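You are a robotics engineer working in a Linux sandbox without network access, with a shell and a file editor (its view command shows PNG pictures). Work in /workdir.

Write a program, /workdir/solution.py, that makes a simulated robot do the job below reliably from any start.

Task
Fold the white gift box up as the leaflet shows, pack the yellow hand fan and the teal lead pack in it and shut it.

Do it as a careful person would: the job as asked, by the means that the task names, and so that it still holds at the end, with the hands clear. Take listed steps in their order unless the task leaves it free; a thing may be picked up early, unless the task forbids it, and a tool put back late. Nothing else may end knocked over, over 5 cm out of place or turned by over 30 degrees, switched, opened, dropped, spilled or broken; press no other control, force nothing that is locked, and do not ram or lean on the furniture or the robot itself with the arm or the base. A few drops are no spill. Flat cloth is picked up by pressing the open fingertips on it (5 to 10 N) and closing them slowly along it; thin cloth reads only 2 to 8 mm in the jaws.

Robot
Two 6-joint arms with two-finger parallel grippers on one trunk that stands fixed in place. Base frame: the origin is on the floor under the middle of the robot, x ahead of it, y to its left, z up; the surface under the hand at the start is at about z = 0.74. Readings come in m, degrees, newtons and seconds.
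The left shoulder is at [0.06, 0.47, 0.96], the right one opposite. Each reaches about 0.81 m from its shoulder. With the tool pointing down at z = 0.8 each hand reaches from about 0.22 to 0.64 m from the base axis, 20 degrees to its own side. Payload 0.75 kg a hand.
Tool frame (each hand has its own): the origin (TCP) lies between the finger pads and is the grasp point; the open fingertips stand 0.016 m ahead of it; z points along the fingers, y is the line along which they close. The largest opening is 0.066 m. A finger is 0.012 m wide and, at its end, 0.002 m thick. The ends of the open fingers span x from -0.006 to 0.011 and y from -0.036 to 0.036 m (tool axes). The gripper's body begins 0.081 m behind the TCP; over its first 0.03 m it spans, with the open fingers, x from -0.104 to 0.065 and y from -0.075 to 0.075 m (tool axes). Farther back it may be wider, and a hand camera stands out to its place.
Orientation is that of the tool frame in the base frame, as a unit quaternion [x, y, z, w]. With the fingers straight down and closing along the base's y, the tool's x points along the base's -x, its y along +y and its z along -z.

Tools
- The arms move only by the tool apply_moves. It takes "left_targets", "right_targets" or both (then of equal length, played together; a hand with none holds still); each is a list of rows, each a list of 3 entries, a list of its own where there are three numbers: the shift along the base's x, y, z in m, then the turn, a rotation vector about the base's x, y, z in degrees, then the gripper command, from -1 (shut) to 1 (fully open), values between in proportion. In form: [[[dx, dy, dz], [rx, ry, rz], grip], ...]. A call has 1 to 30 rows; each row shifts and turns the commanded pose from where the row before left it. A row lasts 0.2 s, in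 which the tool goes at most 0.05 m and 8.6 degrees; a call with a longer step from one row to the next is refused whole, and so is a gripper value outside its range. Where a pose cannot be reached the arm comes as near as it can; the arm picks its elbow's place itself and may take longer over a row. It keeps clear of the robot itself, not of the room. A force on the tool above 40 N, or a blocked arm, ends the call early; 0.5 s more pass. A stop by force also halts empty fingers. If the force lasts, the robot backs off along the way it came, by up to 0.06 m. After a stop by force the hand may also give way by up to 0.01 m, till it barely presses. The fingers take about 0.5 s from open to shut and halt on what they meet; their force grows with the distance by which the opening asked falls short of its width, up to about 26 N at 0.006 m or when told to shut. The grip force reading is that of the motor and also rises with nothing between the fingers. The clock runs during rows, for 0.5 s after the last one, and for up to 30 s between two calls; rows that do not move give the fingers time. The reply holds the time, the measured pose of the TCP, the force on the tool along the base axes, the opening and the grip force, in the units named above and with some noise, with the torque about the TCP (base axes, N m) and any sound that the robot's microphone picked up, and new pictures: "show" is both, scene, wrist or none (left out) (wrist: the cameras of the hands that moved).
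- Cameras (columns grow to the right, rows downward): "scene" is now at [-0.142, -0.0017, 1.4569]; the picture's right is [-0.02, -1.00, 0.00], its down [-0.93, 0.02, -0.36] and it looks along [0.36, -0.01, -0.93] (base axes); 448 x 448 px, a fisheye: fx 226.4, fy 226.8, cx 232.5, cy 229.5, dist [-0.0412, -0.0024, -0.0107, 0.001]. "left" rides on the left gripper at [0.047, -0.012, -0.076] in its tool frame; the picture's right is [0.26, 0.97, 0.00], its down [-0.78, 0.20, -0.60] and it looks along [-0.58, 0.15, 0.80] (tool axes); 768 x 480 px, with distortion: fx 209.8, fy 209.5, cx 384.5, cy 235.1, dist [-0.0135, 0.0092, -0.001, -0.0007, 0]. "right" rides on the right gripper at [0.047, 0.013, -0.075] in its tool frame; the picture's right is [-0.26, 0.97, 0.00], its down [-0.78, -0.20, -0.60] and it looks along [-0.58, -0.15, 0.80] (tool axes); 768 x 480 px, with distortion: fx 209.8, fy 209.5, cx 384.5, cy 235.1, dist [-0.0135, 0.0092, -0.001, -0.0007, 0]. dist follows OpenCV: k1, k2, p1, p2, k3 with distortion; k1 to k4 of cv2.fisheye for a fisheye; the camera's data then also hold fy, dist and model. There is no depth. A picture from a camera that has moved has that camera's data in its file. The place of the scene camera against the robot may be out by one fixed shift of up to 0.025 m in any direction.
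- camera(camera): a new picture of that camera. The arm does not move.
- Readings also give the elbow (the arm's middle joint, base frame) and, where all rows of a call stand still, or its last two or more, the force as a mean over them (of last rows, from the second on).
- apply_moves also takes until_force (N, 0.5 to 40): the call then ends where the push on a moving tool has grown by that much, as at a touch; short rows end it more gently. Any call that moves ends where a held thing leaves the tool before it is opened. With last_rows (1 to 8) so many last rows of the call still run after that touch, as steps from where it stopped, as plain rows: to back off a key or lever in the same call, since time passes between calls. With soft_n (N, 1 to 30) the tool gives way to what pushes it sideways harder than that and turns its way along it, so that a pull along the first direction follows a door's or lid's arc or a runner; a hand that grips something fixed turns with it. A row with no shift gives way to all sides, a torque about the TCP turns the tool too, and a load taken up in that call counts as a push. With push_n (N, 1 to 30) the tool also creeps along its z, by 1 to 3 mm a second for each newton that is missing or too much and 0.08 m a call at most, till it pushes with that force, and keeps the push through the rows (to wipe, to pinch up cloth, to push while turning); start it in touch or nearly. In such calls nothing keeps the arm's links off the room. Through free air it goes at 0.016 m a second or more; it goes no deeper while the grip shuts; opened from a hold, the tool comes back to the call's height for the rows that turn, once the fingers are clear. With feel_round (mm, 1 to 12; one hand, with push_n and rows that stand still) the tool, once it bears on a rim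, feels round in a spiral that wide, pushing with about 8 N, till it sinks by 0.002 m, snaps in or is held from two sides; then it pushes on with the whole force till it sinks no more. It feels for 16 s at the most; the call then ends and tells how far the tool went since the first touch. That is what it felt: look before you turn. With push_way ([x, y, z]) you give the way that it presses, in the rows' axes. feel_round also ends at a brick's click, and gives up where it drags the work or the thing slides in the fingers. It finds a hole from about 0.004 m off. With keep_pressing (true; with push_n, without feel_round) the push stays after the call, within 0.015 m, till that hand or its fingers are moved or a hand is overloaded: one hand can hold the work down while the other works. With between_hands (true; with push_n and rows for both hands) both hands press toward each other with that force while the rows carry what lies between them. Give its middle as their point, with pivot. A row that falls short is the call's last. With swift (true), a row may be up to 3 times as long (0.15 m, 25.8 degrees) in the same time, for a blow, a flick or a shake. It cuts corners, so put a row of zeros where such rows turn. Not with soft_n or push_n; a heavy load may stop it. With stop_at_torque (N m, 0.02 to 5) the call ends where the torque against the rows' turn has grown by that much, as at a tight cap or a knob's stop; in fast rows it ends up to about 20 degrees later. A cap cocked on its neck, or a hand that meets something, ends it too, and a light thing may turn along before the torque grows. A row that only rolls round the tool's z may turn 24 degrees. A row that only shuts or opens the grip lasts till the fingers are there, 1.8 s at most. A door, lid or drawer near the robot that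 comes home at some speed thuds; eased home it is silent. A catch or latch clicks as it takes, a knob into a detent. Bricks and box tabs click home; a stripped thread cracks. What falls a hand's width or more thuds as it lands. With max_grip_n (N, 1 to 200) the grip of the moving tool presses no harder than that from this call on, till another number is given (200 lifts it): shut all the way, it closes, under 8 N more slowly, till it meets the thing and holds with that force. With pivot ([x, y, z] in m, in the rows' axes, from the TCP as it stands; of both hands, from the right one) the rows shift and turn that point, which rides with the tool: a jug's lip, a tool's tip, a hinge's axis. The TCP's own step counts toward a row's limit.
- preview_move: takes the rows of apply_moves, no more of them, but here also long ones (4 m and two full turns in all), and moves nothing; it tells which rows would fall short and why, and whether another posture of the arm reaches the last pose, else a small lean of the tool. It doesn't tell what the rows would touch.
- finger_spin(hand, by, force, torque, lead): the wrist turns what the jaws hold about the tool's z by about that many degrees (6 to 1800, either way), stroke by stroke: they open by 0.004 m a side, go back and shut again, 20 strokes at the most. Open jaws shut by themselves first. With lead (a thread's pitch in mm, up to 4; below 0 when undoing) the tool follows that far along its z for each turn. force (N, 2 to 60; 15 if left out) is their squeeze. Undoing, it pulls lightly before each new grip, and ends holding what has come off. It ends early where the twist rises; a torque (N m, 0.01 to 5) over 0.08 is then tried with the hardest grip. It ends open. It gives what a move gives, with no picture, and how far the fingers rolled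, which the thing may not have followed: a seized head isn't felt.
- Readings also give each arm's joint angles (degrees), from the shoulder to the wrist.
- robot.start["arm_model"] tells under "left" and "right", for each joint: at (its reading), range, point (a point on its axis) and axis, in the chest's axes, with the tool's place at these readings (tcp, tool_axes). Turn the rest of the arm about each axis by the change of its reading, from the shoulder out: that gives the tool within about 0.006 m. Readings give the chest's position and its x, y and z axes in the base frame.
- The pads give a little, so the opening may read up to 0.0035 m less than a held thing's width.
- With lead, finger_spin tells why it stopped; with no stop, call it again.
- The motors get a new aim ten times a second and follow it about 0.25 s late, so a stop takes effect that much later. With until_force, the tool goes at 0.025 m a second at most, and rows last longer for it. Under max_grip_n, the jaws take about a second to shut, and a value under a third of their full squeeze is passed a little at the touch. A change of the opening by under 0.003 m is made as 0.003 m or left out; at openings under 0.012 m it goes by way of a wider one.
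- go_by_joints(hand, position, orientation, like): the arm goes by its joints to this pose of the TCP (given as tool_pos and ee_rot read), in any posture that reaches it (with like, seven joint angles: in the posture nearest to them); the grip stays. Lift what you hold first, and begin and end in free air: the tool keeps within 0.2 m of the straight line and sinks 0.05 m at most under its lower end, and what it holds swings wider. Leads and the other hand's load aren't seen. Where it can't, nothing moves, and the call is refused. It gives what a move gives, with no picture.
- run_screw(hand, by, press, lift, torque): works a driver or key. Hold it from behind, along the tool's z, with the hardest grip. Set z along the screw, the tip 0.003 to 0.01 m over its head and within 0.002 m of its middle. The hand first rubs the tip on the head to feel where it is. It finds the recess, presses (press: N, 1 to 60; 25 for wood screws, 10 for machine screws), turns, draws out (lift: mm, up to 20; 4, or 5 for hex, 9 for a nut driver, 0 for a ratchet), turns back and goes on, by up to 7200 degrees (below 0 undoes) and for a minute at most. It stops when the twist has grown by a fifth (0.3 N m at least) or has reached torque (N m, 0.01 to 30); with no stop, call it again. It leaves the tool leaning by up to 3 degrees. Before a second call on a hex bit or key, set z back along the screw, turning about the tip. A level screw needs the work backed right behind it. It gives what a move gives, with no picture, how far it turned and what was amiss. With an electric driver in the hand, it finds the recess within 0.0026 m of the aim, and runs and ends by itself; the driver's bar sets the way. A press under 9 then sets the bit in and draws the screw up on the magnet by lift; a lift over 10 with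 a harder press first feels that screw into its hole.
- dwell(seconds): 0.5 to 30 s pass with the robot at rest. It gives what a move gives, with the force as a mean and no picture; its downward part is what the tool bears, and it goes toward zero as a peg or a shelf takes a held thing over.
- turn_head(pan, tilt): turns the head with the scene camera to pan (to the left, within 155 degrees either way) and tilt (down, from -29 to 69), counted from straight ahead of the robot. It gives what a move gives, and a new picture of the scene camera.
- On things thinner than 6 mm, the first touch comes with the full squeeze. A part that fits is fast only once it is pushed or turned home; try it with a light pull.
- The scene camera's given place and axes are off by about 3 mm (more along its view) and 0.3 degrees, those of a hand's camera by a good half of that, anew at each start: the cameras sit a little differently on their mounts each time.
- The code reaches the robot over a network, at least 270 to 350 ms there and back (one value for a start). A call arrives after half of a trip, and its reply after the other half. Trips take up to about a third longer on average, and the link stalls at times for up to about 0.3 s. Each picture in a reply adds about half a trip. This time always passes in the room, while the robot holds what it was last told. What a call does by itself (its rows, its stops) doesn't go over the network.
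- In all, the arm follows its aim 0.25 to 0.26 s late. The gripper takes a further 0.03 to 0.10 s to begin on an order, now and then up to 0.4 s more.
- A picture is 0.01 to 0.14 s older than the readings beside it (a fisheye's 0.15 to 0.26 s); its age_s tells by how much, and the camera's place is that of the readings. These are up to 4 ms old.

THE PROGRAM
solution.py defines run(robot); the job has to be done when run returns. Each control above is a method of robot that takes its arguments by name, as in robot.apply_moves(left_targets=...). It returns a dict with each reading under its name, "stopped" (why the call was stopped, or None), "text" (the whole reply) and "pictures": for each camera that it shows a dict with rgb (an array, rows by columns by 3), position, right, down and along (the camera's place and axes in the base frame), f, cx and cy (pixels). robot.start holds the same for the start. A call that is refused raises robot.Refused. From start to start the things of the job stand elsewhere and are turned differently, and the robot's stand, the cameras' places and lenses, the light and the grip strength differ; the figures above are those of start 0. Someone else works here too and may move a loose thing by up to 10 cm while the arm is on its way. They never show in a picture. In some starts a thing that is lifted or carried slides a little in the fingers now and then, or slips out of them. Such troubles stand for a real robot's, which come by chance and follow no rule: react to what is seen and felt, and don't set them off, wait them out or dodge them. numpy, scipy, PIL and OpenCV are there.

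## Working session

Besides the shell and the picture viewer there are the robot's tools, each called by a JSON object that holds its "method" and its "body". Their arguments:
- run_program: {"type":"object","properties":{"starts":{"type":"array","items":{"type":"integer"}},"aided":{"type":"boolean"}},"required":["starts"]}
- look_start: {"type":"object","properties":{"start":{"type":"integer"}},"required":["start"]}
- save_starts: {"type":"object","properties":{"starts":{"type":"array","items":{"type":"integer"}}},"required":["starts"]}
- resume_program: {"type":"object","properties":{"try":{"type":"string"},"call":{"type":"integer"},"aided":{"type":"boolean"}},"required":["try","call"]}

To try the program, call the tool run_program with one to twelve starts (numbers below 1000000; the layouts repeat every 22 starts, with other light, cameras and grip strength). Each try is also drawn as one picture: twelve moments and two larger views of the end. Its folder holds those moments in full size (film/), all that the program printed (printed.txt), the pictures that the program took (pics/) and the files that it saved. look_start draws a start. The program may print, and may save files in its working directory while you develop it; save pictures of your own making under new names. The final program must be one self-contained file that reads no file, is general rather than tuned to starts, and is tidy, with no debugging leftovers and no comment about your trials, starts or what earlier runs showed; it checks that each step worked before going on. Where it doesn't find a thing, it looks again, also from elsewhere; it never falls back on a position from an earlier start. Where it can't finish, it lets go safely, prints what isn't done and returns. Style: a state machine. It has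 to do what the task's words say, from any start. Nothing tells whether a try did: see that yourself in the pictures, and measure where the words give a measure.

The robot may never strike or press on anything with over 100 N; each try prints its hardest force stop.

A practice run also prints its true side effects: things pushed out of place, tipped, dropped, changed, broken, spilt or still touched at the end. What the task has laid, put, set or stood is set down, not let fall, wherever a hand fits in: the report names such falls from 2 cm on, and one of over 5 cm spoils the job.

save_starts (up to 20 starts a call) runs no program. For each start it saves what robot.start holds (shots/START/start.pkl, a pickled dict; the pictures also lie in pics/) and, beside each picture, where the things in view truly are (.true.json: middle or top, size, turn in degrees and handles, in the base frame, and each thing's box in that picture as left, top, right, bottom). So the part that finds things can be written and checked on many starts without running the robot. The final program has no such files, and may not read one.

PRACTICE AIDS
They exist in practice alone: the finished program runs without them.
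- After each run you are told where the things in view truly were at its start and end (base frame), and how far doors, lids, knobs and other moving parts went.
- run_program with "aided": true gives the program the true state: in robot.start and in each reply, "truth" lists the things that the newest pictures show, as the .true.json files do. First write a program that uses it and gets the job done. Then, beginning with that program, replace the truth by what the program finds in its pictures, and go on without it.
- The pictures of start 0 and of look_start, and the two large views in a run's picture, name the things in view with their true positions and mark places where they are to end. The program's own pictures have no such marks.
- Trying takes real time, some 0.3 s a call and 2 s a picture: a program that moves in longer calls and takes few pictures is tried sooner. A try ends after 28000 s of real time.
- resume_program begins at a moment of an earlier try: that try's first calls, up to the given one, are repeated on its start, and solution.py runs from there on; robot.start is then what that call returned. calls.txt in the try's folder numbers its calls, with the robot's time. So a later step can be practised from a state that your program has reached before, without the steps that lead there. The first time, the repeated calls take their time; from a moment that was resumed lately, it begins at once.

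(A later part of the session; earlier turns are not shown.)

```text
truly, at the start (base frame, m): white gift box middle [0.282, -0.07, 0.741], turned -114.0 degrees; yellow hand fan middle [0.406, 0.406, 0.774], turned -71.0 degrees; white gift box inside top [0.285, -0.072, 0.742], turned -114.0 degrees; teal lead pack middle [0.278, -0.391, 0.751], turned -70.0 degrees; white gift box lid middle [0.447, -0.143, 0.741], turned to -0.0 degrees (shut 90.0, open 0.0); white gift box back wall middle [0.365, -0.107, 0.741], turned to -0.0 degrees (shut 90.0, open 0.0); white gift box right lid wing middle [0.391, -0.27, 0.741], turned to 0.0 degrees (shut 90.0, open 0.0); white gift box right back ear middle [0.307, -0.234, 0.741], turned to 0.0 degrees (shut 90.0, open 0.0); white gift box left outer wall middle [0.345, 0.073, 0.741], turned to -0.0 degrees (shut 90.0, open 0.0); white gift box left wall top middle [0.361, 0.109, 0.741], turned to 0.0 degrees (shut 90.0, open 0.0); white gift box left inner wall middle [0.377, 0.145, 0.741], turned to 0.0 degrees (shut 90.0, open 0.0); white gift box tuck flap middle [0.527, -0.179, 0.741], turned to -0.0 degrees (shut 90.0, open 0.0); white gift box left front ear middle [0.257, 0.094, 0.741], turned to -0.0 degrees (shut 90.0, open 0.0); white gift box left back ear middle [0.42, 0.022, 0.741], turned to 0.0 degrees (shut 90.0, open 0.0); white gift box right outer wall middle [0.219, -0.213, 0.741], turned to -0.0 degrees (shut 90.0, open 0.0); white gift box right wall top middle [0.202, -0.249, 0.741], turned to 0.0 degrees (shut 90.0, open 0.0)
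truly, at the end (base frame, m): white gift box middle [0.384, -0.002, 0.741], turned -90.0 degrees; white gift box right wall top middle [0.385, -0.118, 0.816], turned to 96.3 degrees (shut 90.0, open 0.0); white gift box left wall top middle [0.384, 0.114, 0.816], turned to 87.0 degrees (shut 90.0, open 0.0); white gift box right lid wing middle [0.386, -0.108, 0.786], turned to 98.0 degrees (shut 90.0, open 0.0); white gift box right outer wall middle [0.385, -0.12, 0.779], turned to 89.7 degrees (shut 90.0, open 0.0); white gift box right inner wall middle [0.385, -0.115, 0.779], turned to 83.1 degrees (shut 90.0, open 0.0); white gift box left outer wall middle [0.384, 0.117, 0.779], turned to 89.7 degrees (shut 90.0, open 0.0); white gift box left lid wing middle [0.385, 0.102, 0.786], turned to 102.4 degrees (shut 90.0, open 0.0); white gift box left inner wall middle [0.384, 0.111, 0.779], turned to 92.4 degrees (shut 90.0, open 0.0); white gift box lid middle [0.384, -0.002, 0.814], turned to 91.4 degrees (shut 90.0, open 0.0); white gift box back wall middle [0.437, -0.002, 0.779], turned to 90.8 degrees (shut 90.0, open 0.0); white gift box front wall middle [0.33, -0.002, 0.778], turned to 89.4 degrees (shut 90.0, open 0.0); white gift box tuck flap middle [0.333, -0.002, 0.777], turned to 88.2 degrees (shut 90.0, open 0.0); gift box leaflet middle [0.71, 0.029, 0.873], turned -92.0 degrees
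truly, parts that move: white gift box lid turns from 90 (shut) to 0 (open) degrees: -0 at the start, -140 to 91.5 on the way, 91.4 at the end; white gift box back wall turns from 90 (shut) to 0 (open) degrees: -0 at the start, -0 to 165 on the way, 90.8 at the end; white gift box right lid wing turns from 90 (shut) to 0 (open) degrees: 0 at the start, 0 to 172 on the way, 98 at the end; white gift box right back ear turns from 90 (shut) to 0 (open) degrees: 0 at the start, -73.5 to 156.4 on the way, 89.5 at the end; white gift box left outer wall turns from 90 (shut) to 0 (open) degrees: -0 at the start, -0.3 to 90.3 on the way, 89.7 at the end; white gift box left wall top turns from 90 (shut) to 0 (open) degrees: 0 at the start, 0 to 93.8 on the way, 87 at the end; white gift box left inner wall turns from 90 (shut) to 0 (open) degrees: 0 at the start, 0 to 106.2 on the way, 92.4 at the end; white gift box tuck flap turns from 90 (shut) to 0 (open) degrees: -0 at the start, -0 to 112.8 on the way, 88.2 at the end
Trouble in "fold the wings in": stopped in row 14 (left hand): the held thing left the tool; the commanded pose is now the measured one.
Trouble in "fold the wings in": stopped in row 15 (left hand): the held thing left the tool; the commanded pose is now the measured one.
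Done: the box is folded, packed and shut.
n377 real 1337 (384, -2, 0.0, 0) lid=91

start 219: the program ran to its end; ended at 783 s after 353 calls; force stops 1, the hardest at 40 N; side effects: none; picture: runs/097_start219/film.png
truly, at the start (base frame, m): white gift box middle [0.286, -0.005, 0.741], turned -113.0 degrees; yellow hand fan middle [0.313, 0.425, 0.774], turned 110.0 degrees; white gift box inside top [0.289, -0.007, 0.742], turned -113.0 degrees; teal lead pack middle [0.352, -0.41, 0.751], turned -48.0 degrees; white gift box left outer wall middle [0.347, 0.138, 0.741], turned to -0.0 degrees (shut 90.0, open 0.0); white gift box left wall top middle [0.362, 0.175, 0.741], turned to 0.0 degrees (shut 90.0, open 0.0); white gift box left front ear middle [0.258, 0.158, 0.741], turned to -0.0 degrees (shut 90.0, open 0.0); white gift box left inner wall middle [0.378, 0.211, 0.741], turned to 0.0 degrees (shut 90.0, open 0.0); white gift box left back ear middle [0.422, 0.088, 0.741], turned to 0.0 degrees (shut 90.0, open 0.0); white gift box front wall middle [0.202, 0.03, 0.741], turned to -0.0 degrees (shut 90.0, open 0.0); white gift box right back ear middle [0.313, -0.169, 0.741], turned to 0.0 degrees (shut 90.0, open 0.0); white gift box back wall middle [0.369, -0.041, 0.741], turned to -0.0 degrees (shut 90.0, open 0.0); white gift box left lid wing middle [0.506, 0.051, 0.741], turned to 0.0 degrees (shut 90.0, open 0.0); white gift box right outer wall middle [0.225, -0.149, 0.741], turned to -0.0 degrees (shut 90.0, open 0.0); white gift box right lid wing middle [0.398, -0.203, 0.741], turned to 0.0 degrees (shut 90.0, open 0.0); white gift box right wall top middle [0.209, -0.185, 0.741], turned to 0.0 degrees (shut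 90.0, open 0.0)
truly, at the end (base frame, m): white gift box middle [0.374, -0.011, 0.741], turned -91.0 degrees; white gift box right wall top middle [0.372, -0.128, 0.816], turned to 96.4 degrees (shut 90.0, open 0.0); white gift box left wall top middle [0.376, 0.105, 0.816], turned to 88.5 degrees (shut 90.0, open 0.0); white gift box right lid wing middle [0.373, -0.118, 0.786], turned to 97.8 degrees (shut 90.0, open 0.0); white gift box right outer wall middle [0.372, -0.13, 0.779], turned to 89.7 degrees (shut 90.0, open 0.0); white gift box right inner wall middle [0.372, -0.125, 0.779], turned to 83.0 degrees (shut 90.0, open 0.0); white gift box left outer wall middle [0.376, 0.107, 0.779], turned to 89.7 degrees (shut 90.0, open 0.0); white gift box left lid wing middle [0.377, 0.093, 0.786], turned to 100.2 degrees (shut 90.0, open 0.0); white gift box left inner wall middle [0.376, 0.102, 0.779], turned to 90.9 degrees (shut 90.0, open 0.0); white gift box lid middle [0.374, -0.011, 0.814], turned to 91.5 degrees (shut 90.0, open 0.0); white gift box back wall middle [0.427, -0.012, 0.779], turned to 90.8 degrees (shut 90.0, open 0.0); white gift box front wall middle [0.32, -0.011, 0.778], turned to 89.4 degrees (shut 90.0, open 0.0); white gift box tuck flap middle [0.322, -0.011, 0.777], turned to 88.2 degrees (shut 90.0, open 0.0); gift box leaflet middle [0.712, -0.01, 0.873], turned -90.0 degrees
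truly, parts that move: white gift box left outer wall turns from 90 (shut) to 0 (open) degrees: -0 at the start, -0.7 to 89.7 on the way, 89.7 at the end; white gift box left wall top turns from 90 (shut) to 0 (open) degrees: 0 at the start, -1.5 to 92.1 on the way, 88.5 at the end; white gift box left front ear turns from 90 (shut) to 0 (open) degrees: -0 at the start, -75.7 to 164.1 on the way, 89.5 at the end; white gift box left inner wall turns from 90 (shut) to 0 (open) degrees: 0 at the start, 0 to 97.7 on the way, 90.9 at the end; white gift box left back ear turns from 90 (shut) to 0 (open) degrees: 0 at the start, -75.6 to 152.1 on the way, 89.5 at the end; white gift box front wall turns from 90 (shut) to 0 (open) degrees: -0 at the start, -0 to 163.8 on the way, 89.4 at the end; white gift box right back ear turns from 90 (shut) to 0 (open) degrees: 0 at the start, -75.6 to 154.5 on the way, 89.5 at the end; white gift box back wall turns from 90 (shut) to 0 (open) degrees: -0 at the start, -0 to 165.7 on the way, 90.8 at the end
Done: the box is folded, packed and shut.
n353 real 1144 (374, -11, -1.0, 0) lid=92

start 220: the program ran to its end; ended at 862 s after 383 calls; force stops 0; side effects: none; picture: runs/097_start220/film.png
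truly, at the start (base frame, m): white gift box middle [0.365, -0.142, 0.741], turned -119.0 degrees; yellow hand fan middle [0.522, 0.285, 0.774], turned -55.0 degrees; white gift box inside top [0.369, -0.144, 0.742], turned -119.0 degrees; teal lead pack middle [0.353, -0.448, 0.751], turned 29.0 degrees; white gift box right outer wall middle [0.289, -0.278, 0.741], turned to -0.0 degrees (shut 90.0, open 0.0); white gift box right back ear middle [0.374, -0.307, 0.741], turned to 0.0 degrees (shut 90.0, open 0.0); white gift box right wall top middle [0.269, -0.312, 0.741], turned to 0.0 degrees (shut 90.0, open 0.0); white gift box back wall middle [0.445, -0.187, 0.741], turned to -0.0 degrees (shut 90.0, open 0.0); white gift box right front ear middle [0.219, -0.22, 0.741], turned to -0.0 degrees (shut 90.0, open 0.0); white gift box left front ear middle [0.356, 0.024, 0.741], turned to -0.0 degrees (shut 90.0, open 0.0); white gift box right inner wall middle [0.25, -0.347, 0.741], turned to 0.0 degrees (shut 90.0, open 0.0); white gift box front wall middle [0.286, -0.097, 0.741], turned to -0.0 degrees (shut 90.0, open 0.0); white gift box right lid wing middle [0.455, -0.351, 0.741], turned to 0.0 degrees (shut 90.0, open 0.0); white gift box left wall top middle [0.462, 0.029, 0.741], turned to 0.0 degrees (shut 90.0, open 0.0); white gift box left outer wall middle [0.442, -0.006, 0.741], turned to -0.0 degrees (shut 90.0, open 0.0); white gift box left inner wall middle [0.481, 0.063, 0.741], turned to 0.0 degrees (shut 90.0, open 0.0)
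truly, at the end (base frame, m): white gift box right wall top middle [0.373, -0.117, 0.816], turned to 96.4 degrees (shut 90.0, open 0.0); white gift box left wall top middle [0.373, 0.116, 0.816], turned to 87.4 degrees (shut 90.0, open 0.0); white gift box right lid wing middle [0.374, -0.108, 0.786], turned to 95.1 degrees (shut 90.0, open 0.0); white gift box right outer wall middle [0.373, -0.119, 0.779], turned to 89.7 degrees (shut 90.0, open 0.0); white gift box left outer wall middle [0.373, 0.118, 0.779], turned to 89.7 degrees (shut 90.0, open 0.0); white gift box left lid wing middle [0.375, 0.104, 0.786], turned to 101.6 degrees (shut 90.0, open 0.0); white gift box right inner wall middle [0.373, -0.114, 0.779], turned to 83.1 degrees (shut 90.0, open 0.0); white gift box left inner wall middle [0.373, 0.113, 0.779], turned to 92.0 degrees (shut 90.0, open 0.0); white gift box lid middle [0.373, -0.001, 0.814], turned to 91.5 degrees (shut 90.0, open 0.0); white gift box back wall middle [0.426, -0.001, 0.779], turned to 90.8 degrees (shut 90.0, open 0.0); white gift box front wall middle [0.319, -0.001, 0.778], turned to 89.4 degrees (shut 90.0, open 0.0); white gift box tuck flap middle [0.321, -0.001, 0.777], turned to 88.2 degrees (shut 90.0, open 0.0)
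truly, parts that move: white gift box right outer wall turns from 90 (shut) to 0 (open) degrees: -0 at the start, -0.2 to 90.3 on the way, 89.7 at the end; white gift box right back ear turns from 90 (shut) to 0 (open) degrees: 0 at the start, -73.9 to 153.4 on the way, 89.5 at the end; white gift box right wall top turns from 90 (shut) to 0 (open) degrees: 0 at the start, -3.6 to 97.4 on the way, 96.4 at the end; white gift box back wall turns from 90 (shut) to 0 (open) degrees: -0 at the start, -0 to 165.1 on the way, 90.8 at the end; white gift box right front ear turns from 90 (shut) to 0 (open) degrees: -0 at the start, -74.2 to 166.1 on the way, 89.5 at the end; white gift box left front ear turns from 90 (shut) to 0 (open) degrees: -0 at the start, -74.2 to 163.9 on the way, 89.5 at the end; white gift box right inner wall turns from 90 (shut) to 0 (open) degrees: 0 at the start, 0 to 91.5 on the way, 83.1 at the end; white gift box front wall turns from 90 (shut) to 0 (open) degrees: -0 at the start, -0 to 163.2 on the way, 89.4 at the end
Trouble in "fold the wings in": stopped in row 13 (left hand): the held thing left the tool; the commanded pose is now the measured one.
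Trouble in "fold the wings in": stopped in row 15 (left hand): the held thing left the tool; the commanded pose is now the measured one.
Done: the box is folded, packed and shut.
n383 real 1300 (373, -1, 0.0, 0) lid=92

start 221: the program ran to its end; ended at 779 s after 351 calls; force stops 0; side effects: none; picture: runs/097_start221/film.png
truly, at the start (base frame, m): white gift box middle [0.305, -0.016, 0.741], turned -121.0 degrees; yellow hand fan middle [0.439, 0.25, 0.774], turned 139.0 degrees; white gift box inside top [0.308, -0.018, 0.742], turned -121.0 degrees; teal lead pack middle [0.325, -0.32, 0.751], turned -145.0 degrees; white gift box left outer wall middle [0.385, 0.119, 0.741], turned to 0.0 degrees (shut 90.0, open 0.0); white gift box left front ear middle [0.3, 0.15, 0.741], turned to -0.0 degrees (shut 90.0, open 0.0); white gift box left wall top middle [0.405, 0.153, 0.741], turned to -0.0 degrees (shut 90.0, open 0.0); white gift box right back ear middle [0.31, -0.181, 0.741], turned to 0.0 degrees (shut 90.0, open 0.0); white gift box left inner wall middle [0.425, 0.186, 0.741], turned to -0.0 degrees (shut 90.0, open 0.0); white gift box left back ear middle [0.453, 0.059, 0.741], turned to 0.0 degrees (shut 90.0, open 0.0); white gift box front wall middle [0.227, 0.031, 0.741], turned to -0.0 degrees (shut 90.0, open 0.0); white gift box right lid wing middle [0.39, -0.227, 0.741], turned to 0.0 degrees (shut 90.0, open 0.0); white gift box right outer wall middle [0.225, -0.15, 0.741], turned to -0.0 degrees (shut 90.0, open 0.0); white gift box back wall middle [0.383, -0.062, 0.741], turned to -0.0 degrees (shut 90.0, open 0.0); white gift box right wall top middle [0.205, -0.184, 0.741], turned to 0.0 degrees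 (shut 90.0, open 0.0); white gift box lid middle [0.46, -0.108, 0.741], turned to -0.0 degrees (shut 90.0, open 0.0)
truly, at the end (base frame, m): white gift box middle [0.396, -0.009, 0.741], turned -97.0 degrees; white gift box right wall top middle [0.383, -0.124, 0.816], turned to 96.9 degrees (shut 90.0, open 0.0); white gift box left wall top middle [0.41, 0.107, 0.816], turned to 88.4 degrees (shut 90.0, open 0.0); white gift box right lid wing middle [0.385, -0.114, 0.786], turned to 99.4 degrees (shut 90.0, open 0.0); white gift box right outer wall middle [0.382, -0.127, 0.779], turned to 89.7 degrees (shut 90.0, open 0.0); white gift box right inner wall middle [0.383, -0.122, 0.779], turned to 82.5 degrees (shut 90.0, open 0.0); white gift box left outer wall middle [0.41, 0.109, 0.779], turned to 89.7 degrees (shut 90.0, open 0.0); white gift box left lid wing middle [0.41, 0.095, 0.786], turned to 99.7 degrees (shut 90.0, open 0.0); white gift box left inner wall middle [0.41, 0.104, 0.779], turned to 91.0 degrees (shut 90.0, open 0.0); white gift box left back ear middle [0.439, 0.103, 0.776], turned to 89.5 degrees (shut 90.0, open 0.0); white gift box lid middle [0.396, -0.009, 0.814], turned to 91.5 degrees (shut 90.0, open 0.0); white gift box back wall middle [0.449, -0.015, 0.779], turned to 90.8 degrees (shut 90.0, open 0.0); white gift box front wall middle [0.343, -0.003, 0.778], turned to 89.3 degrees (shut 90.0, open 0.0); white gift box tuck flap middle [0.345, -0.003, 0.777], turned to 88.2 degrees (shut 90.0, open 0.0); gift box leaflet middle [0.719, -0.095, 0.873], turned -92.0 degrees
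truly, parts that move: white gift box left outer wall turns from 90 (shut) to 0 (open) degrees: 0 at the start, -0.2 to 90.3 on the way, 89.7 at the end; white gift box left front ear turns from 90 (shut) to 0 (open) degrees: -0 at the start, -75.3 to 163.7 on the way, 89.5 at the end; white gift box left wall top turns from 90 (shut) to 0 (open) degrees: -0 at the start, -3.8 to 95.5 on the way, 88.4 at the end; white gift box right back ear turns from 90 (shut) to 0 (open) degrees: 0 at the start, -70.4 to 150.9 on the way, 89.5 at the end; white gift box left inner wall turns from 90 (shut) to 0 (open) degrees: -0 at the start, -0.3 to 107.3 on the way, 91 at the end; white gift box left back ear turns from 90 (shut) to 0 (open) degrees: 0 at the start, -70.4 to 154.1 on the way, 89.5 at the end; white gift box front wall turns from 90 (shut) to 0 (open) degrees: -0 at the start, -0 to 163.7 on the way, 89.3 at the end; white gift box right lid wing turns from 90 (shut) to 0 (open) degrees: 0 at the start, 0 to 172 on the way, 99.4 at the end
Done: the box is folded, packed and shut.
n351 real 1148 (396, -9, -7.0, 0) lid=92
```

```bash
cd /workdir; ls; wc -l dev/p*.py; cat dev/p8_lid.py
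```

```text
__pycache__
all_left.png
all_scene.png
dev
dev_bak_065
dev_bak_072
dev_bak_075
dev_bak_079
dev_bak_080
dev_bak_084
dev_bak_085
dev_bak_087
dev_bak_090
dev_bak_091
dev_bak_092
dev_bak_093
geo.py
mk
mr
pics
runs
shots
sol_082.py
sol_094.py
solution.py
start0
tab.py
v.png
  125 dev/p1_arm.py
  119 dev/p2_box.py
  286 dev/p3_see.py
  119 dev/p3t_things.py
  197 dev/p4_move.py
  179 dev/p5_hands.py
  321 dev/p6_job.py
  215 dev/p7_pack.py
  201 dev/p8_lid.py
  100 dev/p9_run.py
 1862 total

# ---------------------------------------------------------------- shutting
# The left hand works the lid while the right one holds the box. Lid angles here are counted from the table behind
# the box: 90 is upright and 180 shut. The lid has no catch: the spring of the flap against the front wall holds it.

LID_HINGE, LID = np.array([HALF_W, 0, HEIGHT + CARD / 2]), 104.5
STAND = np.array([374.0, 0, 0])
WING_GAP = {'left': 5, 'right': 9}      # the left wing is to lean in and stop the flap, the right one to clear the fan
SHUT = {'lid': 90, 'flap': 90}
UNTUCKED = {'lid': 38, 'flap': 50}      # how the lid springs back if it was pressed with the flap outside


def springs_back_to(angle):
    """The fold that a crease keeps after it was bent to this angle."""
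    return 0.58 * (angle - 13)


class Shutting(Packing):

    def __init__(self, robot):
        super().__init__(robot)
        self.flap_rest = 0.0    # the flap's fold when it is free; the cameras make it out poorly over the box

    def lid_frames(self, lid, flap=0, box=None):
        return (box or self.box).but({'lid': lid - 90, 'flap': flap}).frames()

    def wing_jaws(self, hand, lid, y, gap, under=0, box=None):
        """The jaws astride the lid and a wing from the side, with one finger that far under the lid."""
        return self.at(hand, [188, y, -CARD / 2 - under], -Y, UP, gap, -1, frame=self.lid_frames(lid, box=box)['lid'])

    def flap_grip(self, lid, flap, gap=0, out=0):
        return self.at('left', [271, 95 + out, 0], -Y, UP, gap, frame=self.lid_frames(lid, flap)['flap'])

    def astride(self, point, tool, finger, force):
        """Open jaws over the edge between lid and flap, with the front (1) or the rear (-1) fingertip at the point."""
        along = arc(0, X, tool, 1) * cos(27) - Y * sin(27)
        pose = self.at('left', point - 22 * Y + 2.8 * UP, along, arc(0, X, tool - 90, 1), OPEN, finger, force)
        return within_reach('left', pose, about=pose.axes[:, 1])

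    def on_flap(self, lid, flap, reach, push=0):
        inward = arc(0, X, lid + flap + 90, 1)
        point = arc(arc(LID_HINGE, X, lid, LID), X, lid + flap, reach) - inward * CARD / 2
        return self.astride(point, 270, 1, inward * push)

    def on_lid(self, lid, tool, reach, push=0):
        inward = arc(0, X, lid + 90, 1)
        return self.astride(arc(LID_HINGE, X, lid, reach) - inward * CARD / 2, tool, -1, inward * push)

    def roof_angles(self):
        """The lid's angle and the flap's fold, from the two fingertips that squeeze them."""
        def touching(hinge, tip):
            x, _, z = tip - hinge
            return atan2(z, x) % 360 + atan2(2.7, np.hypot(x, z))

        pose = self.pose('left')
        tips = [self.box.local(pose.tip + s * pose.axes[:, 1] * pose.gap / 2) for s in (1, -1)]
        front, rear = sorted(tips, key=lambda tip: tip[0])
        lid = touching(LID_HINGE, rear)
        return lid, touching(arc(LID_HINGE, X, lid, LID), front) - lid

    def fold_wings(self):
        """Squeezes both wings onto the lid, sets the box square by them, and raises the lid."""
        def clamp(hand, lid, box=None):
            return self.wing_jaws(hand, lid, 84, WING_GAP[hand], box=box)

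        self.confirm()
        lid = self.box.folds['lid'] + 90
        self.plan = self.box.but({'lid': -36}, STAND)
        self.travel({hand: self.wing_jaws(hand, lid, 160, 58, 14) for hand in HANDS})
        self.move({hand: [self.wing_jaws(hand, lid, 104, 58, 14), self.wing_jaws(hand, lid + 10, 84, 44),
                          clamp(hand, max(lid, 22))] for hand in HANDS}, step=10, rest=3)
        stages = self.box.on_the_way(STAND, 4)
        self.move({hand: [clamp(hand, 22, box) for box in stages] for hand in HANDS}, step=6, turn=2, rest=1)
        self.move({hand: [clamp(hand, angle, self.plan) for angle in (33, 44, 55)] for hand in HANDS}, step=8, rest=1)
        self.box = self.plan
        self.unclamp_wing('left')
        self.box.folds.update({'left wing': 100, 'right wing': 160})
        self.look(['scene', 'left'], place_doubt=(6, 6, 3), folds={'lid': 5})
        self.box.folds['right wing'] = 90
        if abs(self.box.folds['lid'] + 36) > 15:
            raise Trouble('the lid has not come up')

    def unclamp_wing(self, hand):
        leaving = [self.wing_jaws(hand, 55, *at) for at in ((84, 44, 3), (112, 50, 6), (160, 50, 6))]
        self.move({hand: leaving}, step=8, sliding=True)

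    def hold_rim(self):
        """Presses the right side wall down by its front end, with fingers so steep that the wing slides past them."""
        rim = self.at('right', [-45, 109, HEIGHT + 6.5], lean(45), -X)
        above = self.at('right', [-30, 140, 170], lean(30), -X)
        self.move({'right': [above, rim.but(self.mirror('right') @ [0, 15, 25]), rim.but(10 * UP)]}, rest=1)
        self.settle('right')
        self.move({'right': [rim, rim.but(force=-11 * UP)]}, step=4, rest=1)

    def check_rim(self):
        if self.goal['right'].tip[2] - self.pose('right').tip[2] > 10:
            raise Trouble('the right hand has slipped off the rim')

    def swing_lid(self):
        """Takes the lid over by the flap, and swings it over the box while creasing the flap."""
        grip = partial(self.flap_grip, self.box.folds['lid'] + 90, self.flap_rest)
        self.move({'left': grip(60, 60)}, rest=1)
        self.settle('left')
        self.move({'left': [grip(60), grip()]}, step=12, rest=3)
        self.check_pinch('left', 'flap')
        self.plan = self.box.but({'lid': 0})
        if self.goal['right'].gap < OPEN:
            self.unclamp_wing('right')
        self.hold_rim()
        for lid, flap in ((70, max(self.flap_rest, 20)), (86, 50), (99, 77), (107, 101), (99, 76), (93, 59)):
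            self.move({'left': self.flap_grip(lid, flap)}, step=10, rest=1)
            self.flap_rest = self.plan.folds['flap'] = max(self.flap_rest, springs_back_to(flap))
            self.check_pinch('left', 'flap')
            self.check_rim()
        self.move({'left': [self.flap_grip(92, 55, 50, out) for out in (0, 45)]}, step=15, rest=1)
        self.box = self.plan

    def tuck_flap(self):
        """Squeezes flap and lid together till the flap clears the front wall, and lowers the flap into the box."""
        self.look(CAMERAS, place_doubt=(5, 5, 2), folds={'lid': 5, 'flap': 5})
        rest = np.array([self.box.folds['lid'] + 90, self.box.folds['flap']])
        self.plan = self.box.but(SHUT)
        first = self.on_flap(*rest, 49)
        over = [within_reach('left', first.but(height * UP), about=first.axes[:, 1]) for height in (35, 18)]
        self.move({'left': [self.goal['left'].but(60 * UP), *over]}, rest=1)
        self.settle('left')
        self.move({'left': first}, step=6)
        for *angles, reach, push in ((90, 52, 50, 0.2), (100, 54, 51, 0.4), (109, 60, 52, 0.7),
                                     (115, 71, 53, 1.1), (118, 85, 53, 1.7), (119, 100, 54, 2.1)):
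            self.move({'left': self.on_flap(*np.maximum(angles, rest), reach, push)}, step=6, rest=1, sliding=True)
            self.check_rim()
        self.squeeze_roof()
        self.move({'left': self.stance('left').but(force=self.box.axes @ [0.3, 0, -1.2])}, sliding=True)
        self.lower_roof(9)
        rim = self.goal['right'].but(force=(0, 0, 0))
        self.move({'right': [rim, rim.but(self.mirror('right') @ [0, 40, 30])]}, step=15, sliding=True)
        if not self.lower_roof(14):
            raise Trouble('the lid is stuck')
        pushing = [self.on_lid(153, 288, 62, 1.5), self.on_lid(158, 280, 75, 1.5)]
        self.move({'left': pushing}, step=6, rest=1, sliding=True, max_grip_n=200)

    def squeeze_roof(self):
        """Closes the jaws on lid and flap, but not so far that the flap would lose the spring that holds the lid."""
        for gap in (54, 50, 46, 42):
            self.move({'left': self.goal['left'].but(gap=gap)}, rest=3, sliding=True, max_grip_n=6)
            if self.roof_angles()[1] > 120:
                break
        if self.roof_angles()[1] < 105:
            raise Trouble('the flap is not folded far enough to clear the front wall')

    def lower_roof(self, lag):
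        """Turns the squeezed lid and flap down, and says if the flap got in before the hand was lag mm behind."""
        for _ in range(10):
            if self.roof_angles()[0] > 145:
                return True
            if self.pose('left').tip[2] - self.goal['left'].tip[2] > lag:
                break
            lowered = self.goal['left'].turned(self.box.point(*LID_HINGE), -4.5 * self.box.axes @ Y)
            self.move({'left': lowered}, step=6, rest=1, sliding=True)
        return False

    def press_lid(self):
        """Presses the lid shut, and sees that it stays so."""
        self.plan = self.box.but(SHUT)
        for stage in ((165, 275, 80, 1.5), (175, 272, 80, 2), (180, 270, 80, 4), (180, 270, 80, 10)):
            self.move({'left': self.on_lid(*stage)}, step=6, rest=1, sliding=True)
            if self.pose('left').tip[2] - self.goal['left'].tip[2] > 15:
                raise Trouble('the lid does not go down')
        self.call('dwell', seconds=3)
        self.move({'left': self.goal['left'].but(60 * UP, force=(0, 0, 0))}, step=10, rest=2)
        self.go_aside(*HANDS)
        self.inspect(HANDS, ['lid'])
        if self.box.folds['lid'] < 55 or not self.lid_is_past(174):
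            self.box, self.plan = self.box.but(SHUT), self.box.but(UNTUCKED)
            raise Trouble('the lid has sprung open')

    def lid_is_past(self, angle):
        """Looks from behind the box whether the mat shows anywhere that the lid would hide at this angle."""
        def mat_shows(lid):
            R, t = self.lid_frames(lid)['lid']
            edge = np.linspace([233, -80, 0], [233, 40, 0], 30) @ R.T + t
            return is_mat(view.colours(view.pixels(edge)[None])).mean() > 0.85

        x, y, _ = self.box.place
        self.travel({'left': within_reach('left', lookout('left', x + 60, y + 75, 130, 150))})
        view = self.view('left')
        self.go_aside('left')
        return any(map(mat_shows, range(angle, 180)))

    def return_to_lid(self):
        """Picks the state to go on from by how the lid stands, and puts the hands where that state needs them."""
        lid = self.box.folds['lid'] + 90
        if lid > 145 or lid > 115 and self.lid_is_past(165):
            self.travel({'left': self.on_lid(145, 275, 80)})
            return 'press the lid shut'
        self.box.folds['flap'] = self.flap_rest
        if lid > 65:
            self.travel({'left': self.flap_grip(lid, self.flap_rest, 60, 60)})
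            return 'swing the lid over'
        return 'fold the wings in'
```

```bash
cd /workdir; cat dev/p4_move.py; cat dev/p9_run.py
```

```text
# ---------------------------------------------------------------- moving

class Trouble(Exception):
    """A step did not go as it should."""


class Pose:
    """Middle of the fingertips, tool axes, opening of the jaws, and the force that the tips are to exert."""

    def __init__(self, tip, axes, gap=0.0, force=(0, 0, 0)):
        self.tip, self.axes, self.gap, self.force = np.array(tip, float), axes, gap, np.array(force, float)

    def but(self, by=(0, 0, 0), **changes):
        pose = Pose(**{**vars(self), **changes})
        pose.tip = pose.tip + by
        return pose

    def turned(self, centre, vector):
        R = to_matrix(vector)
        return Pose(centre + R @ (self.tip - centre), R @ self.axes, self.gap, R @ self.force)

    def toward(self, goal, share):
        turn = to_matrix(to_vector(goal.axes @ self.axes.T) * share)
        return Pose(self.tip + (goal.tip - self.tip) * share, turn @ self.axes,
                    self.gap + (goal.gap - self.gap) * share, self.force + (goal.force - self.force) * share)

    def shift_to(self, goal):
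        return np.linalg.norm(goal.tip - self.tip)

    def turn_to(self, goal):
        return np.linalg.norm(to_vector(goal.axes @ self.axes.T))

    def rows_to(self, goal, step, turn):
        return max(self.shift_to(goal) / step, self.turn_to(goal) / turn, np.linalg.norm(goal.force - self.force) / 4)

    def joints(self, hand, near=None):
        return inverse(hand, self.tip - self.axes @ TIP, self.axes, near)


def levers(hand, q):
    """Torque about each joint (N m) for each newton at the fingertips."""
    elbow, wrist, R, axes = chain(hand, q)
    tip = wrist + R @ (TIP + [0, 0, WRIST])
    return np.cross(axes, tip - np.array([shoulder(hand)] * 2 + [elbow] + [wrist] * 3)) / 1000


class Arms:
    """Moves the fingertips to true poses, allowing for the soft joints and the errors of their readings."""

    STIFFNESS = np.radians([43, 265, 227, 10, 37, 10])      # of the joints, in N m a degree

    def __init__(self, robot):
        self.robot, self.reply, self.sight = robot, robot.start, Sight()
        self.aim = {hand: self.read_pose(hand) for hand in HANDS}
        self.goal = {hand: self.pose(hand) for hand in HANDS}
        self.lean = {hand: np.zeros(6) for hand in HANDS}
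        self.trim = {hand: np.zeros(6) for hand in HANDS}
        self.clicks = 0

    def call(self, control, **arguments):
        try:
            reply = getattr(self.robot, control)(**arguments)
        except self.robot.Refused as refusal:
            raise Trouble(f'{control} was refused: {refusal}') from refusal
        self.reply = {**self.reply, 'pictures': {}, **reply}
        self.clicks += sum(line.count('click') for line in reply['text'].splitlines() if line.startswith('heard'))
        return self.reply

    def read_pose(self, hand):
        position, orientation = self.reply[hand + '_tool_pos'], self.reply[hand + '_ee_rot']
        return np.array(position) * 1000, Rotation.from_quat(orientation).as_matrix()

    def offsets(self, hand):
        return self.sight.error[hand][:6]

    def joints(self, hand):
        q = joint_readings(self.reply, hand)
        exact = inverse(hand, *self.read_pose(hand), q)
        return (q if exact is None or np.abs(exact - q).max() > 2 else exact) + self.offsets(hand)

    def gap(self, hand):
        return self.reply[hand + '_width'] * 1000

    def pose(self, hand):
        p, R = forward(hand, self.joints(hand))
        return Pose(p + R @ TIP, R, self.gap(hand))

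    def stance(self, hand):
        """Where a hand has got to, with the opening that it was told."""
        return self.pose(hand).but(gap=self.goal[hand].gap)

    def solve(self, hand, pose, near):
        """The joint angles for a pose that are next to `near`, with the wrist's spin kept off its stop."""
        q = pose.joints(hand, near)
        if q is None:
            raise Trouble(f'the {hand} hand cannot reach {pose.tip.round()}')
        q[5] = np.clip(near[5] + wrap(q[5] - near[5]), *(self.offsets(hand)[5] + np.array([-1, 1]) * SPIN_LIMIT))
        return q

    def goal_joints(self, hand):
        return self.solve(hand, self.goal[hand], self.joints(hand))

    def jump(self, hand, pose):
        """Goes to a pose by the joints, which also puts the robot's aim and ours in step again."""
        q = self.solve(hand, pose, self.joints(hand))
        p, R = self._aim(hand, pose, q)
        self.call('go_by_joints', hand=hand, position=(p / 1000).tolist(),
                  orientation=Rotation.from_matrix(R).as_quat().tolist(),
                  like=np.insert(q - self.offsets(hand), 2, 0).tolist())
        self.aim[hand], self.goal[hand] = (p, R), pose

    def _aim(self, hand, pose, q):
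        aim = motor_aim(hand, q - self.offsets(hand), self.lean[hand]) + self.trim[hand]
        return forward(hand, aim + levers(hand, q) @ pose.force / self.STIFFNESS)

    def _row(self, hand, pose, q):
        """The row that takes the aim on to pose, and the joints there."""
        after = self.solve(hand, pose, q)
        self.lean[hand] = np.clip(self.lean[hand] + (after - q) / 0.04, -1, 1)
        p, R = self._aim(hand, pose, after)
        shift, turn = p - self.aim[hand][0], to_vector(R @ self.aim[hand][1].T)
        if np.linalg.norm(shift) + np.linalg.norm(turn) < 1e-6:
            shift, turn = np.zeros(3), np.zeros(3)
        share = min(1, 49 / (np.linalg.norm(shift) + 1e-9), 8.5 / (np.linalg.norm(turn) + 1e-9))
        self.aim[hand] = (self.aim[hand][0] + shift * share, to_matrix(turn * share) @ self.aim[hand][1])
        grip = float(np.clip(pose.gap / 33 - 1, -1, 1))
        return [(shift * share / 1000).tolist(), (turn * share).tolist(), grip], after

    def _steps(self, paths, step, turn):
        """The poses of each hand from row to row."""
        paths = {hand: [self.goal[hand]] + (path if isinstance(path, list) else [path]) for hand, path in paths.items()}
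        steps = []
        for i in range(1, max(map(len, paths.values()))):
            legs = {hand: (path[min(i, len(path)) - 1], path[min(i, len(path) - 1)]) for hand, path in paths.items()}
            count = 1 + int(max(a.rows_to(b, step, turn) for a, b in legs.values()) - 1e-6)
            steps += [{hand: a.toward(b, k / count) for hand, (a, b) in legs.items()} for k in range(1, count + 1)]
        return steps

    def move(self, paths, step=30, turn=7, rest=0, show='none', sliding=False, **options):
        """Takes each hand in paths through its poses, by at most step mm and turn degrees in 0.2 s.

        One jolt on the way is borne with. With sliding, card may also slip out of the jaws."""
        steps, jolts = self._steps(paths, step, turn), 0
        if any(pose.joints(hand) is None for poses in steps for hand, pose in poses.items()):
            raise Trouble('a pose is out of reach')
        steps += steps[-1:] * rest
        while steps:
            targets = {}
            for hand in paths:
                q, targets[hand + '_targets'] = self.goal_joints(hand), []
                for poses in steps[:30]:
                    row, q = self._row(hand, poses[hand], q)
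                    targets[hand + '_targets'].append(row)
                    self.goal[hand] = poses[hand]
            self.call('apply_moves', show=show if len(steps) <= 30 else 'none', **targets, **options)
            why = self.reply['stopped'] or ('a pose is out of reach' if 'out of reach' in self.reply['text'] else '')
            if not why:
                steps = steps[30:]
                continue
            self.recover(paths)
            jolts += 'force' in why
            row = re.search(r'row (\d+)', why)
            if not row or not (sliding if 'left the tool' in why else 'force' in why and jolts < 2):
                raise Trouble(why)
            steps = steps[min(int(row.group(1)), len(steps) - 1):]

    def recover(self, moved):
        """After a stop, which makes both arms go slack: those that moved stay put, the other resumes its goal."""
        goals = {**self.goal, **{hand: self.stance(hand) for hand in moved}}
        for hand in sorted(HANDS, key=lambda hand: hand in moved):
            try:
                self.jump(hand, goals[hand])
            except Trouble:
                self.aim[hand], self.goal[hand] = self.read_pose(hand), self.stance(hand)

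    def shortfall(self, hand):
        return self.goal_joints(hand) - self.joints(hand)

    def settle(self, *hands):
        """In free air: nudges joints that friction has caught off their goal, and learns what they still lack."""
        caught = [hand for hand in hands if self.pose(hand).shift_to(self.goal[hand]) > 3]
        for hand in caught:
            short = self.shortfall(hand)
            self.lean[hand] = np.where(np.abs(short) > 0.12, np.sign(short), self.lean[hand])
        if caught:
            self.move({hand: self.goal[hand] for hand in caught}, rest=2)
        for hand in hands:
            self.trim[hand] = self.trim[hand] + 0.7 * np.clip(self.shortfall(hand), -0.5, 0.5)

    def view(self, camera):
        if camera not in self.reply['pictures']:
            self.call('camera', camera=camera)
        view = View(camera, self.reply)
        view.locate(self.sight.error[camera])
        return view



# ---------------------------------------------------------------- the state machine

class Job(Shutting):

    def back_off(self):
        """Puts back what is carried, lets go of the box, and draws both hands back along their fingers."""
        self.recover(HANDS)
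        grip, self.load = self.load, None
        if grip and self.holds(grip):
            self.travel({grip.hand: grip.pose(grip.place, 0, LOW)})
            self.put_down(grip, grip.place)
        paths = {}
        for hand in HANDS:
            pose = self.pose(hand).but(gap=min(self.gap(hand) + 16, OPEN))
            paths[hand] = [pose, within_reach(hand, pose.but(-60 * pose.axes[:, 2] * (pose.tip[2] < TABLE + 250)))]
        self.move({hand: path[0] for hand, path in paths.items()}, rest=2, sliding=True, max_grip_n=200)
        self.move(paths, step=15, sliding=True)
        if self.box:
            self.go_aside(*HANDS)

    def take_stock(self):
        """Backs off, and finds out how the box stands now."""
        self.back_off()
        if self.box:
            changing = [name for name in FOLDS if abs(self.plan.folds[name] - self.box.folds[name]) > 15]
            self.inspect(CAMERAS, changing, trust=0)

    def has_strayed(self):
        return (np.abs(self.box.place - WORK) > ([50, 65, 15] if self.latched else [30, 35, 10])).any()

    def regroup(self):
        """After trouble: takes stock, and tries once to fetch the box back if it has strayed while its lid is open."""
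        self.take_stock()
        if 'back' not in self.creased or self.box.folds['lid'] > -60 or not self.has_strayed():
            return
        hand = min(filter(self.wing_stands, HANDS), key=self.way_to_wing, default=None)
        if hand:
            try:
                self.take_wing(hand)
                self.carry(hand, WORK)
                self.confirm()
            except Trouble:
                self.take_stock()


def step(action, *arguments):
    return lambda job: action(job, *arguments)


# state: (action, next state, state after trouble if not the same).
# An action raises Trouble where a check fails, and may name the next state itself.
STATES = {
    'find the box': (Job.survey, 'clear the table', None),
    'clear the table': (Job.clear_table, 'centre the flat box', None),
    'centre the flat box': (Job.centre_blank, 'fold the back wall', None),
    'fold the back wall': (Job.fold_back_wall, 'fold the front wall', None),
    'fold the front wall': (Job.fold_front_wall, 'turn in the back ears', None),
    'turn in the back ears': (step(Job.turn_in_ears, 'back'), 'turn in the front ears', None),
    'turn in the front ears': (step(Job.turn_in_ears, 'front'), 'fold the left side', None),
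    'fold the left side': (step(Job.fold_side, 'left'), 'fold the right side', None),
    'fold the right side': (step(Job.fold_side, 'right'), 'pack the lead pack', None),
    'pack the lead pack': (step(Job.pack, LEAD_PACK), 'pack the hand fan', None),
    'pack the hand fan': (step(Job.pack, HAND_FAN), 'fold the wings in', None),
    'fold the wings in': (Job.fold_wings, 'swing the lid over', 'return to the lid'),
    'swing the lid over': (Job.swing_lid, 'tuck the flap in', 'return to the lid'),
    'tuck the flap in': (Job.tuck_flap, 'press the lid shut', 'return to the lid'),
    'press the lid shut': (Job.press_lid, None, 'return to the lid'),
    'return to the lid': (Job.return_to_lid, 'fold the wings in', None),
}
TRIES = 4


def still_to_do(state):
    return [state] + still_to_do(STATES[state][1]) if state else []


def run(robot):
    job, state, troubles, upset = Job(robot), 'find the box', Counter(), False
    while state and troubles[state] < TRIES:
        action, following, fallback = STATES[state]
        try:
            if upset:
                job.regroup()
            upset = False
            state = action(job) or following
        except Trouble as trouble:
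            print(f'Trouble in "{state}": {trouble}.')
            troubles[state] += 1
            upset = True
            if troubles[state] < TRIES:
                state = fallback or state
    if state is None:
        print('Done: the box is folded, packed and shut.')
        return
    try:
        job.back_off()
    except Trouble as trouble:
        print(f'The hands could not be taken clear: {trouble}.')
    print('Not done: ' + ', '.join(still_to_do(state)) + '.')
```

```bash
cd /workdir; for s in 212 218 220; do echo "=== $s"; grep -n -i -E "wings in|trouble|left the tool|stuck" runs/097_start$s/dbg.txt | head -20; done; cat dev/q7.py | head -60
```

```text
=== 212
234:== fold the wings in 285 t642
237:  !! 292 stopped in row 8 (left hand): the held thing left the tool; the commanded pose is now the measured one []
238:  !! 294 stopped (left hand): the held thing left the tool; the commanded pose is now the measured one []
239:>> Trouble in "fold the wings in": stopped in row 8 (left hand): the held thing left the tool; the commanded pose is now the measured one.
245:== fold the wings in 302 t672
301:>> Trouble in "tuck the flap in": the lid is stuck.
356:  !! 395 stopped in row 6 (left hand): the held thing left the tool; the commanded pose is now the measured one []
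=== 218
243:== fold the wings in 284 t680
245:  !! 289 stopped in row 14 (left hand): the held thing left the tool; the commanded pose is now the measured one []
246:>> Trouble in "fold the wings in": stopped in row 14 (left hand): the held thing left the tool; the commanded pose is now the measured one.
251:== fold the wings in 299 t708
254:  !! 304 stopped in row 15 (left hand): the held thing left the tool; the commanded pose is now the measured one []
255:>> Trouble in "fold the wings in": stopped in row 15 (left hand): the held thing left the tool; the commanded pose is now the measured one.
260:== fold the wings in 314 t739
311:  !! 359 stopped in row 3 (left hand): the held thing left the tool; the commanded pose is now the measured one []
=== 220
149:  !! 185 stopped in row 2 (left hand): the held thing left the tool; the commanded pose is now the measured one []
234:== fold the wings in 290 t675
236:  !! 295 stopped in row 13 (left hand): the held thing left the tool; the commanded pose is now the measured one []
237:>> Trouble in "fold the wings in": stopped in row 13 (left hand): the held thing left the tool; the commanded pose is now the measured one.
242:== fold the wings in 305 t702
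245:  !! 310 stopped in row 15 (left hand): the held thing left the tool; the commanded pose is now the measured one []
246:>> Trouble in "fold the wings in": stopped in row 15 (left hand): the held thing left the tool; the commanded pose is now the measured one.
251:== fold the wings in 320 t732
303:  !! 365 stopped in row 3 (left hand): the held thing left the tool; the commanded pose is now the measured one []
"""tuck statistics"""
import sys,glob
exec(open('/workdir/dev/viewer.py').read().split("if __name__")[0])
np.set_printoptions(precision=1,suppress=True,linewidth=200)
for d in sorted(glob.glob(f'/workdir/runs/{sys.argv[1]}*_start*')):
    try: L=pickle.load(open(d+'/log.pkl','rb')); T=open(d+'/dbg.txt').read().split('\n')
    except Exception: continue
    a=[int(t.split()[-2]) for t in T if t.startswith('== tuck')]; b=[int(t.split()[-2]) for t in T if t.startswith('== press')]
    if not a or not b: continue
    S=[l for l in L if a[0]<l['n']<=b[0] and l['tb']]
    k=[i for i,l in enumerate(S) if l['tag'].startswith('lower')][0]-1
    bx,P=logged(S[k]); S2=[l for l in S[k:] if l['control']=='apply_moves']
    lag=[logged(l)[1]['left'].tip[2]-l['goal']['left']['tip'][2] for l in S2[1:-1]]
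    print(d.split('start')[1].rjust(3),'rim',bx.local(P['right'].tip).round(),'rw %.0f'%S[k]['tf']['right wing'],'dx',S2[-1]['tb'][0]-S[0]['tb'][0],'lid',*['%.0f'%l['tf']['lid'] for l in S2],'| flap',*['%.0f'%l['tf']['flap'] for l in S2],'| lag',*['%.0f'%x for x in lag],'| stops',sum(bool(l['r']['stopped']) for l in S[k:]))
```

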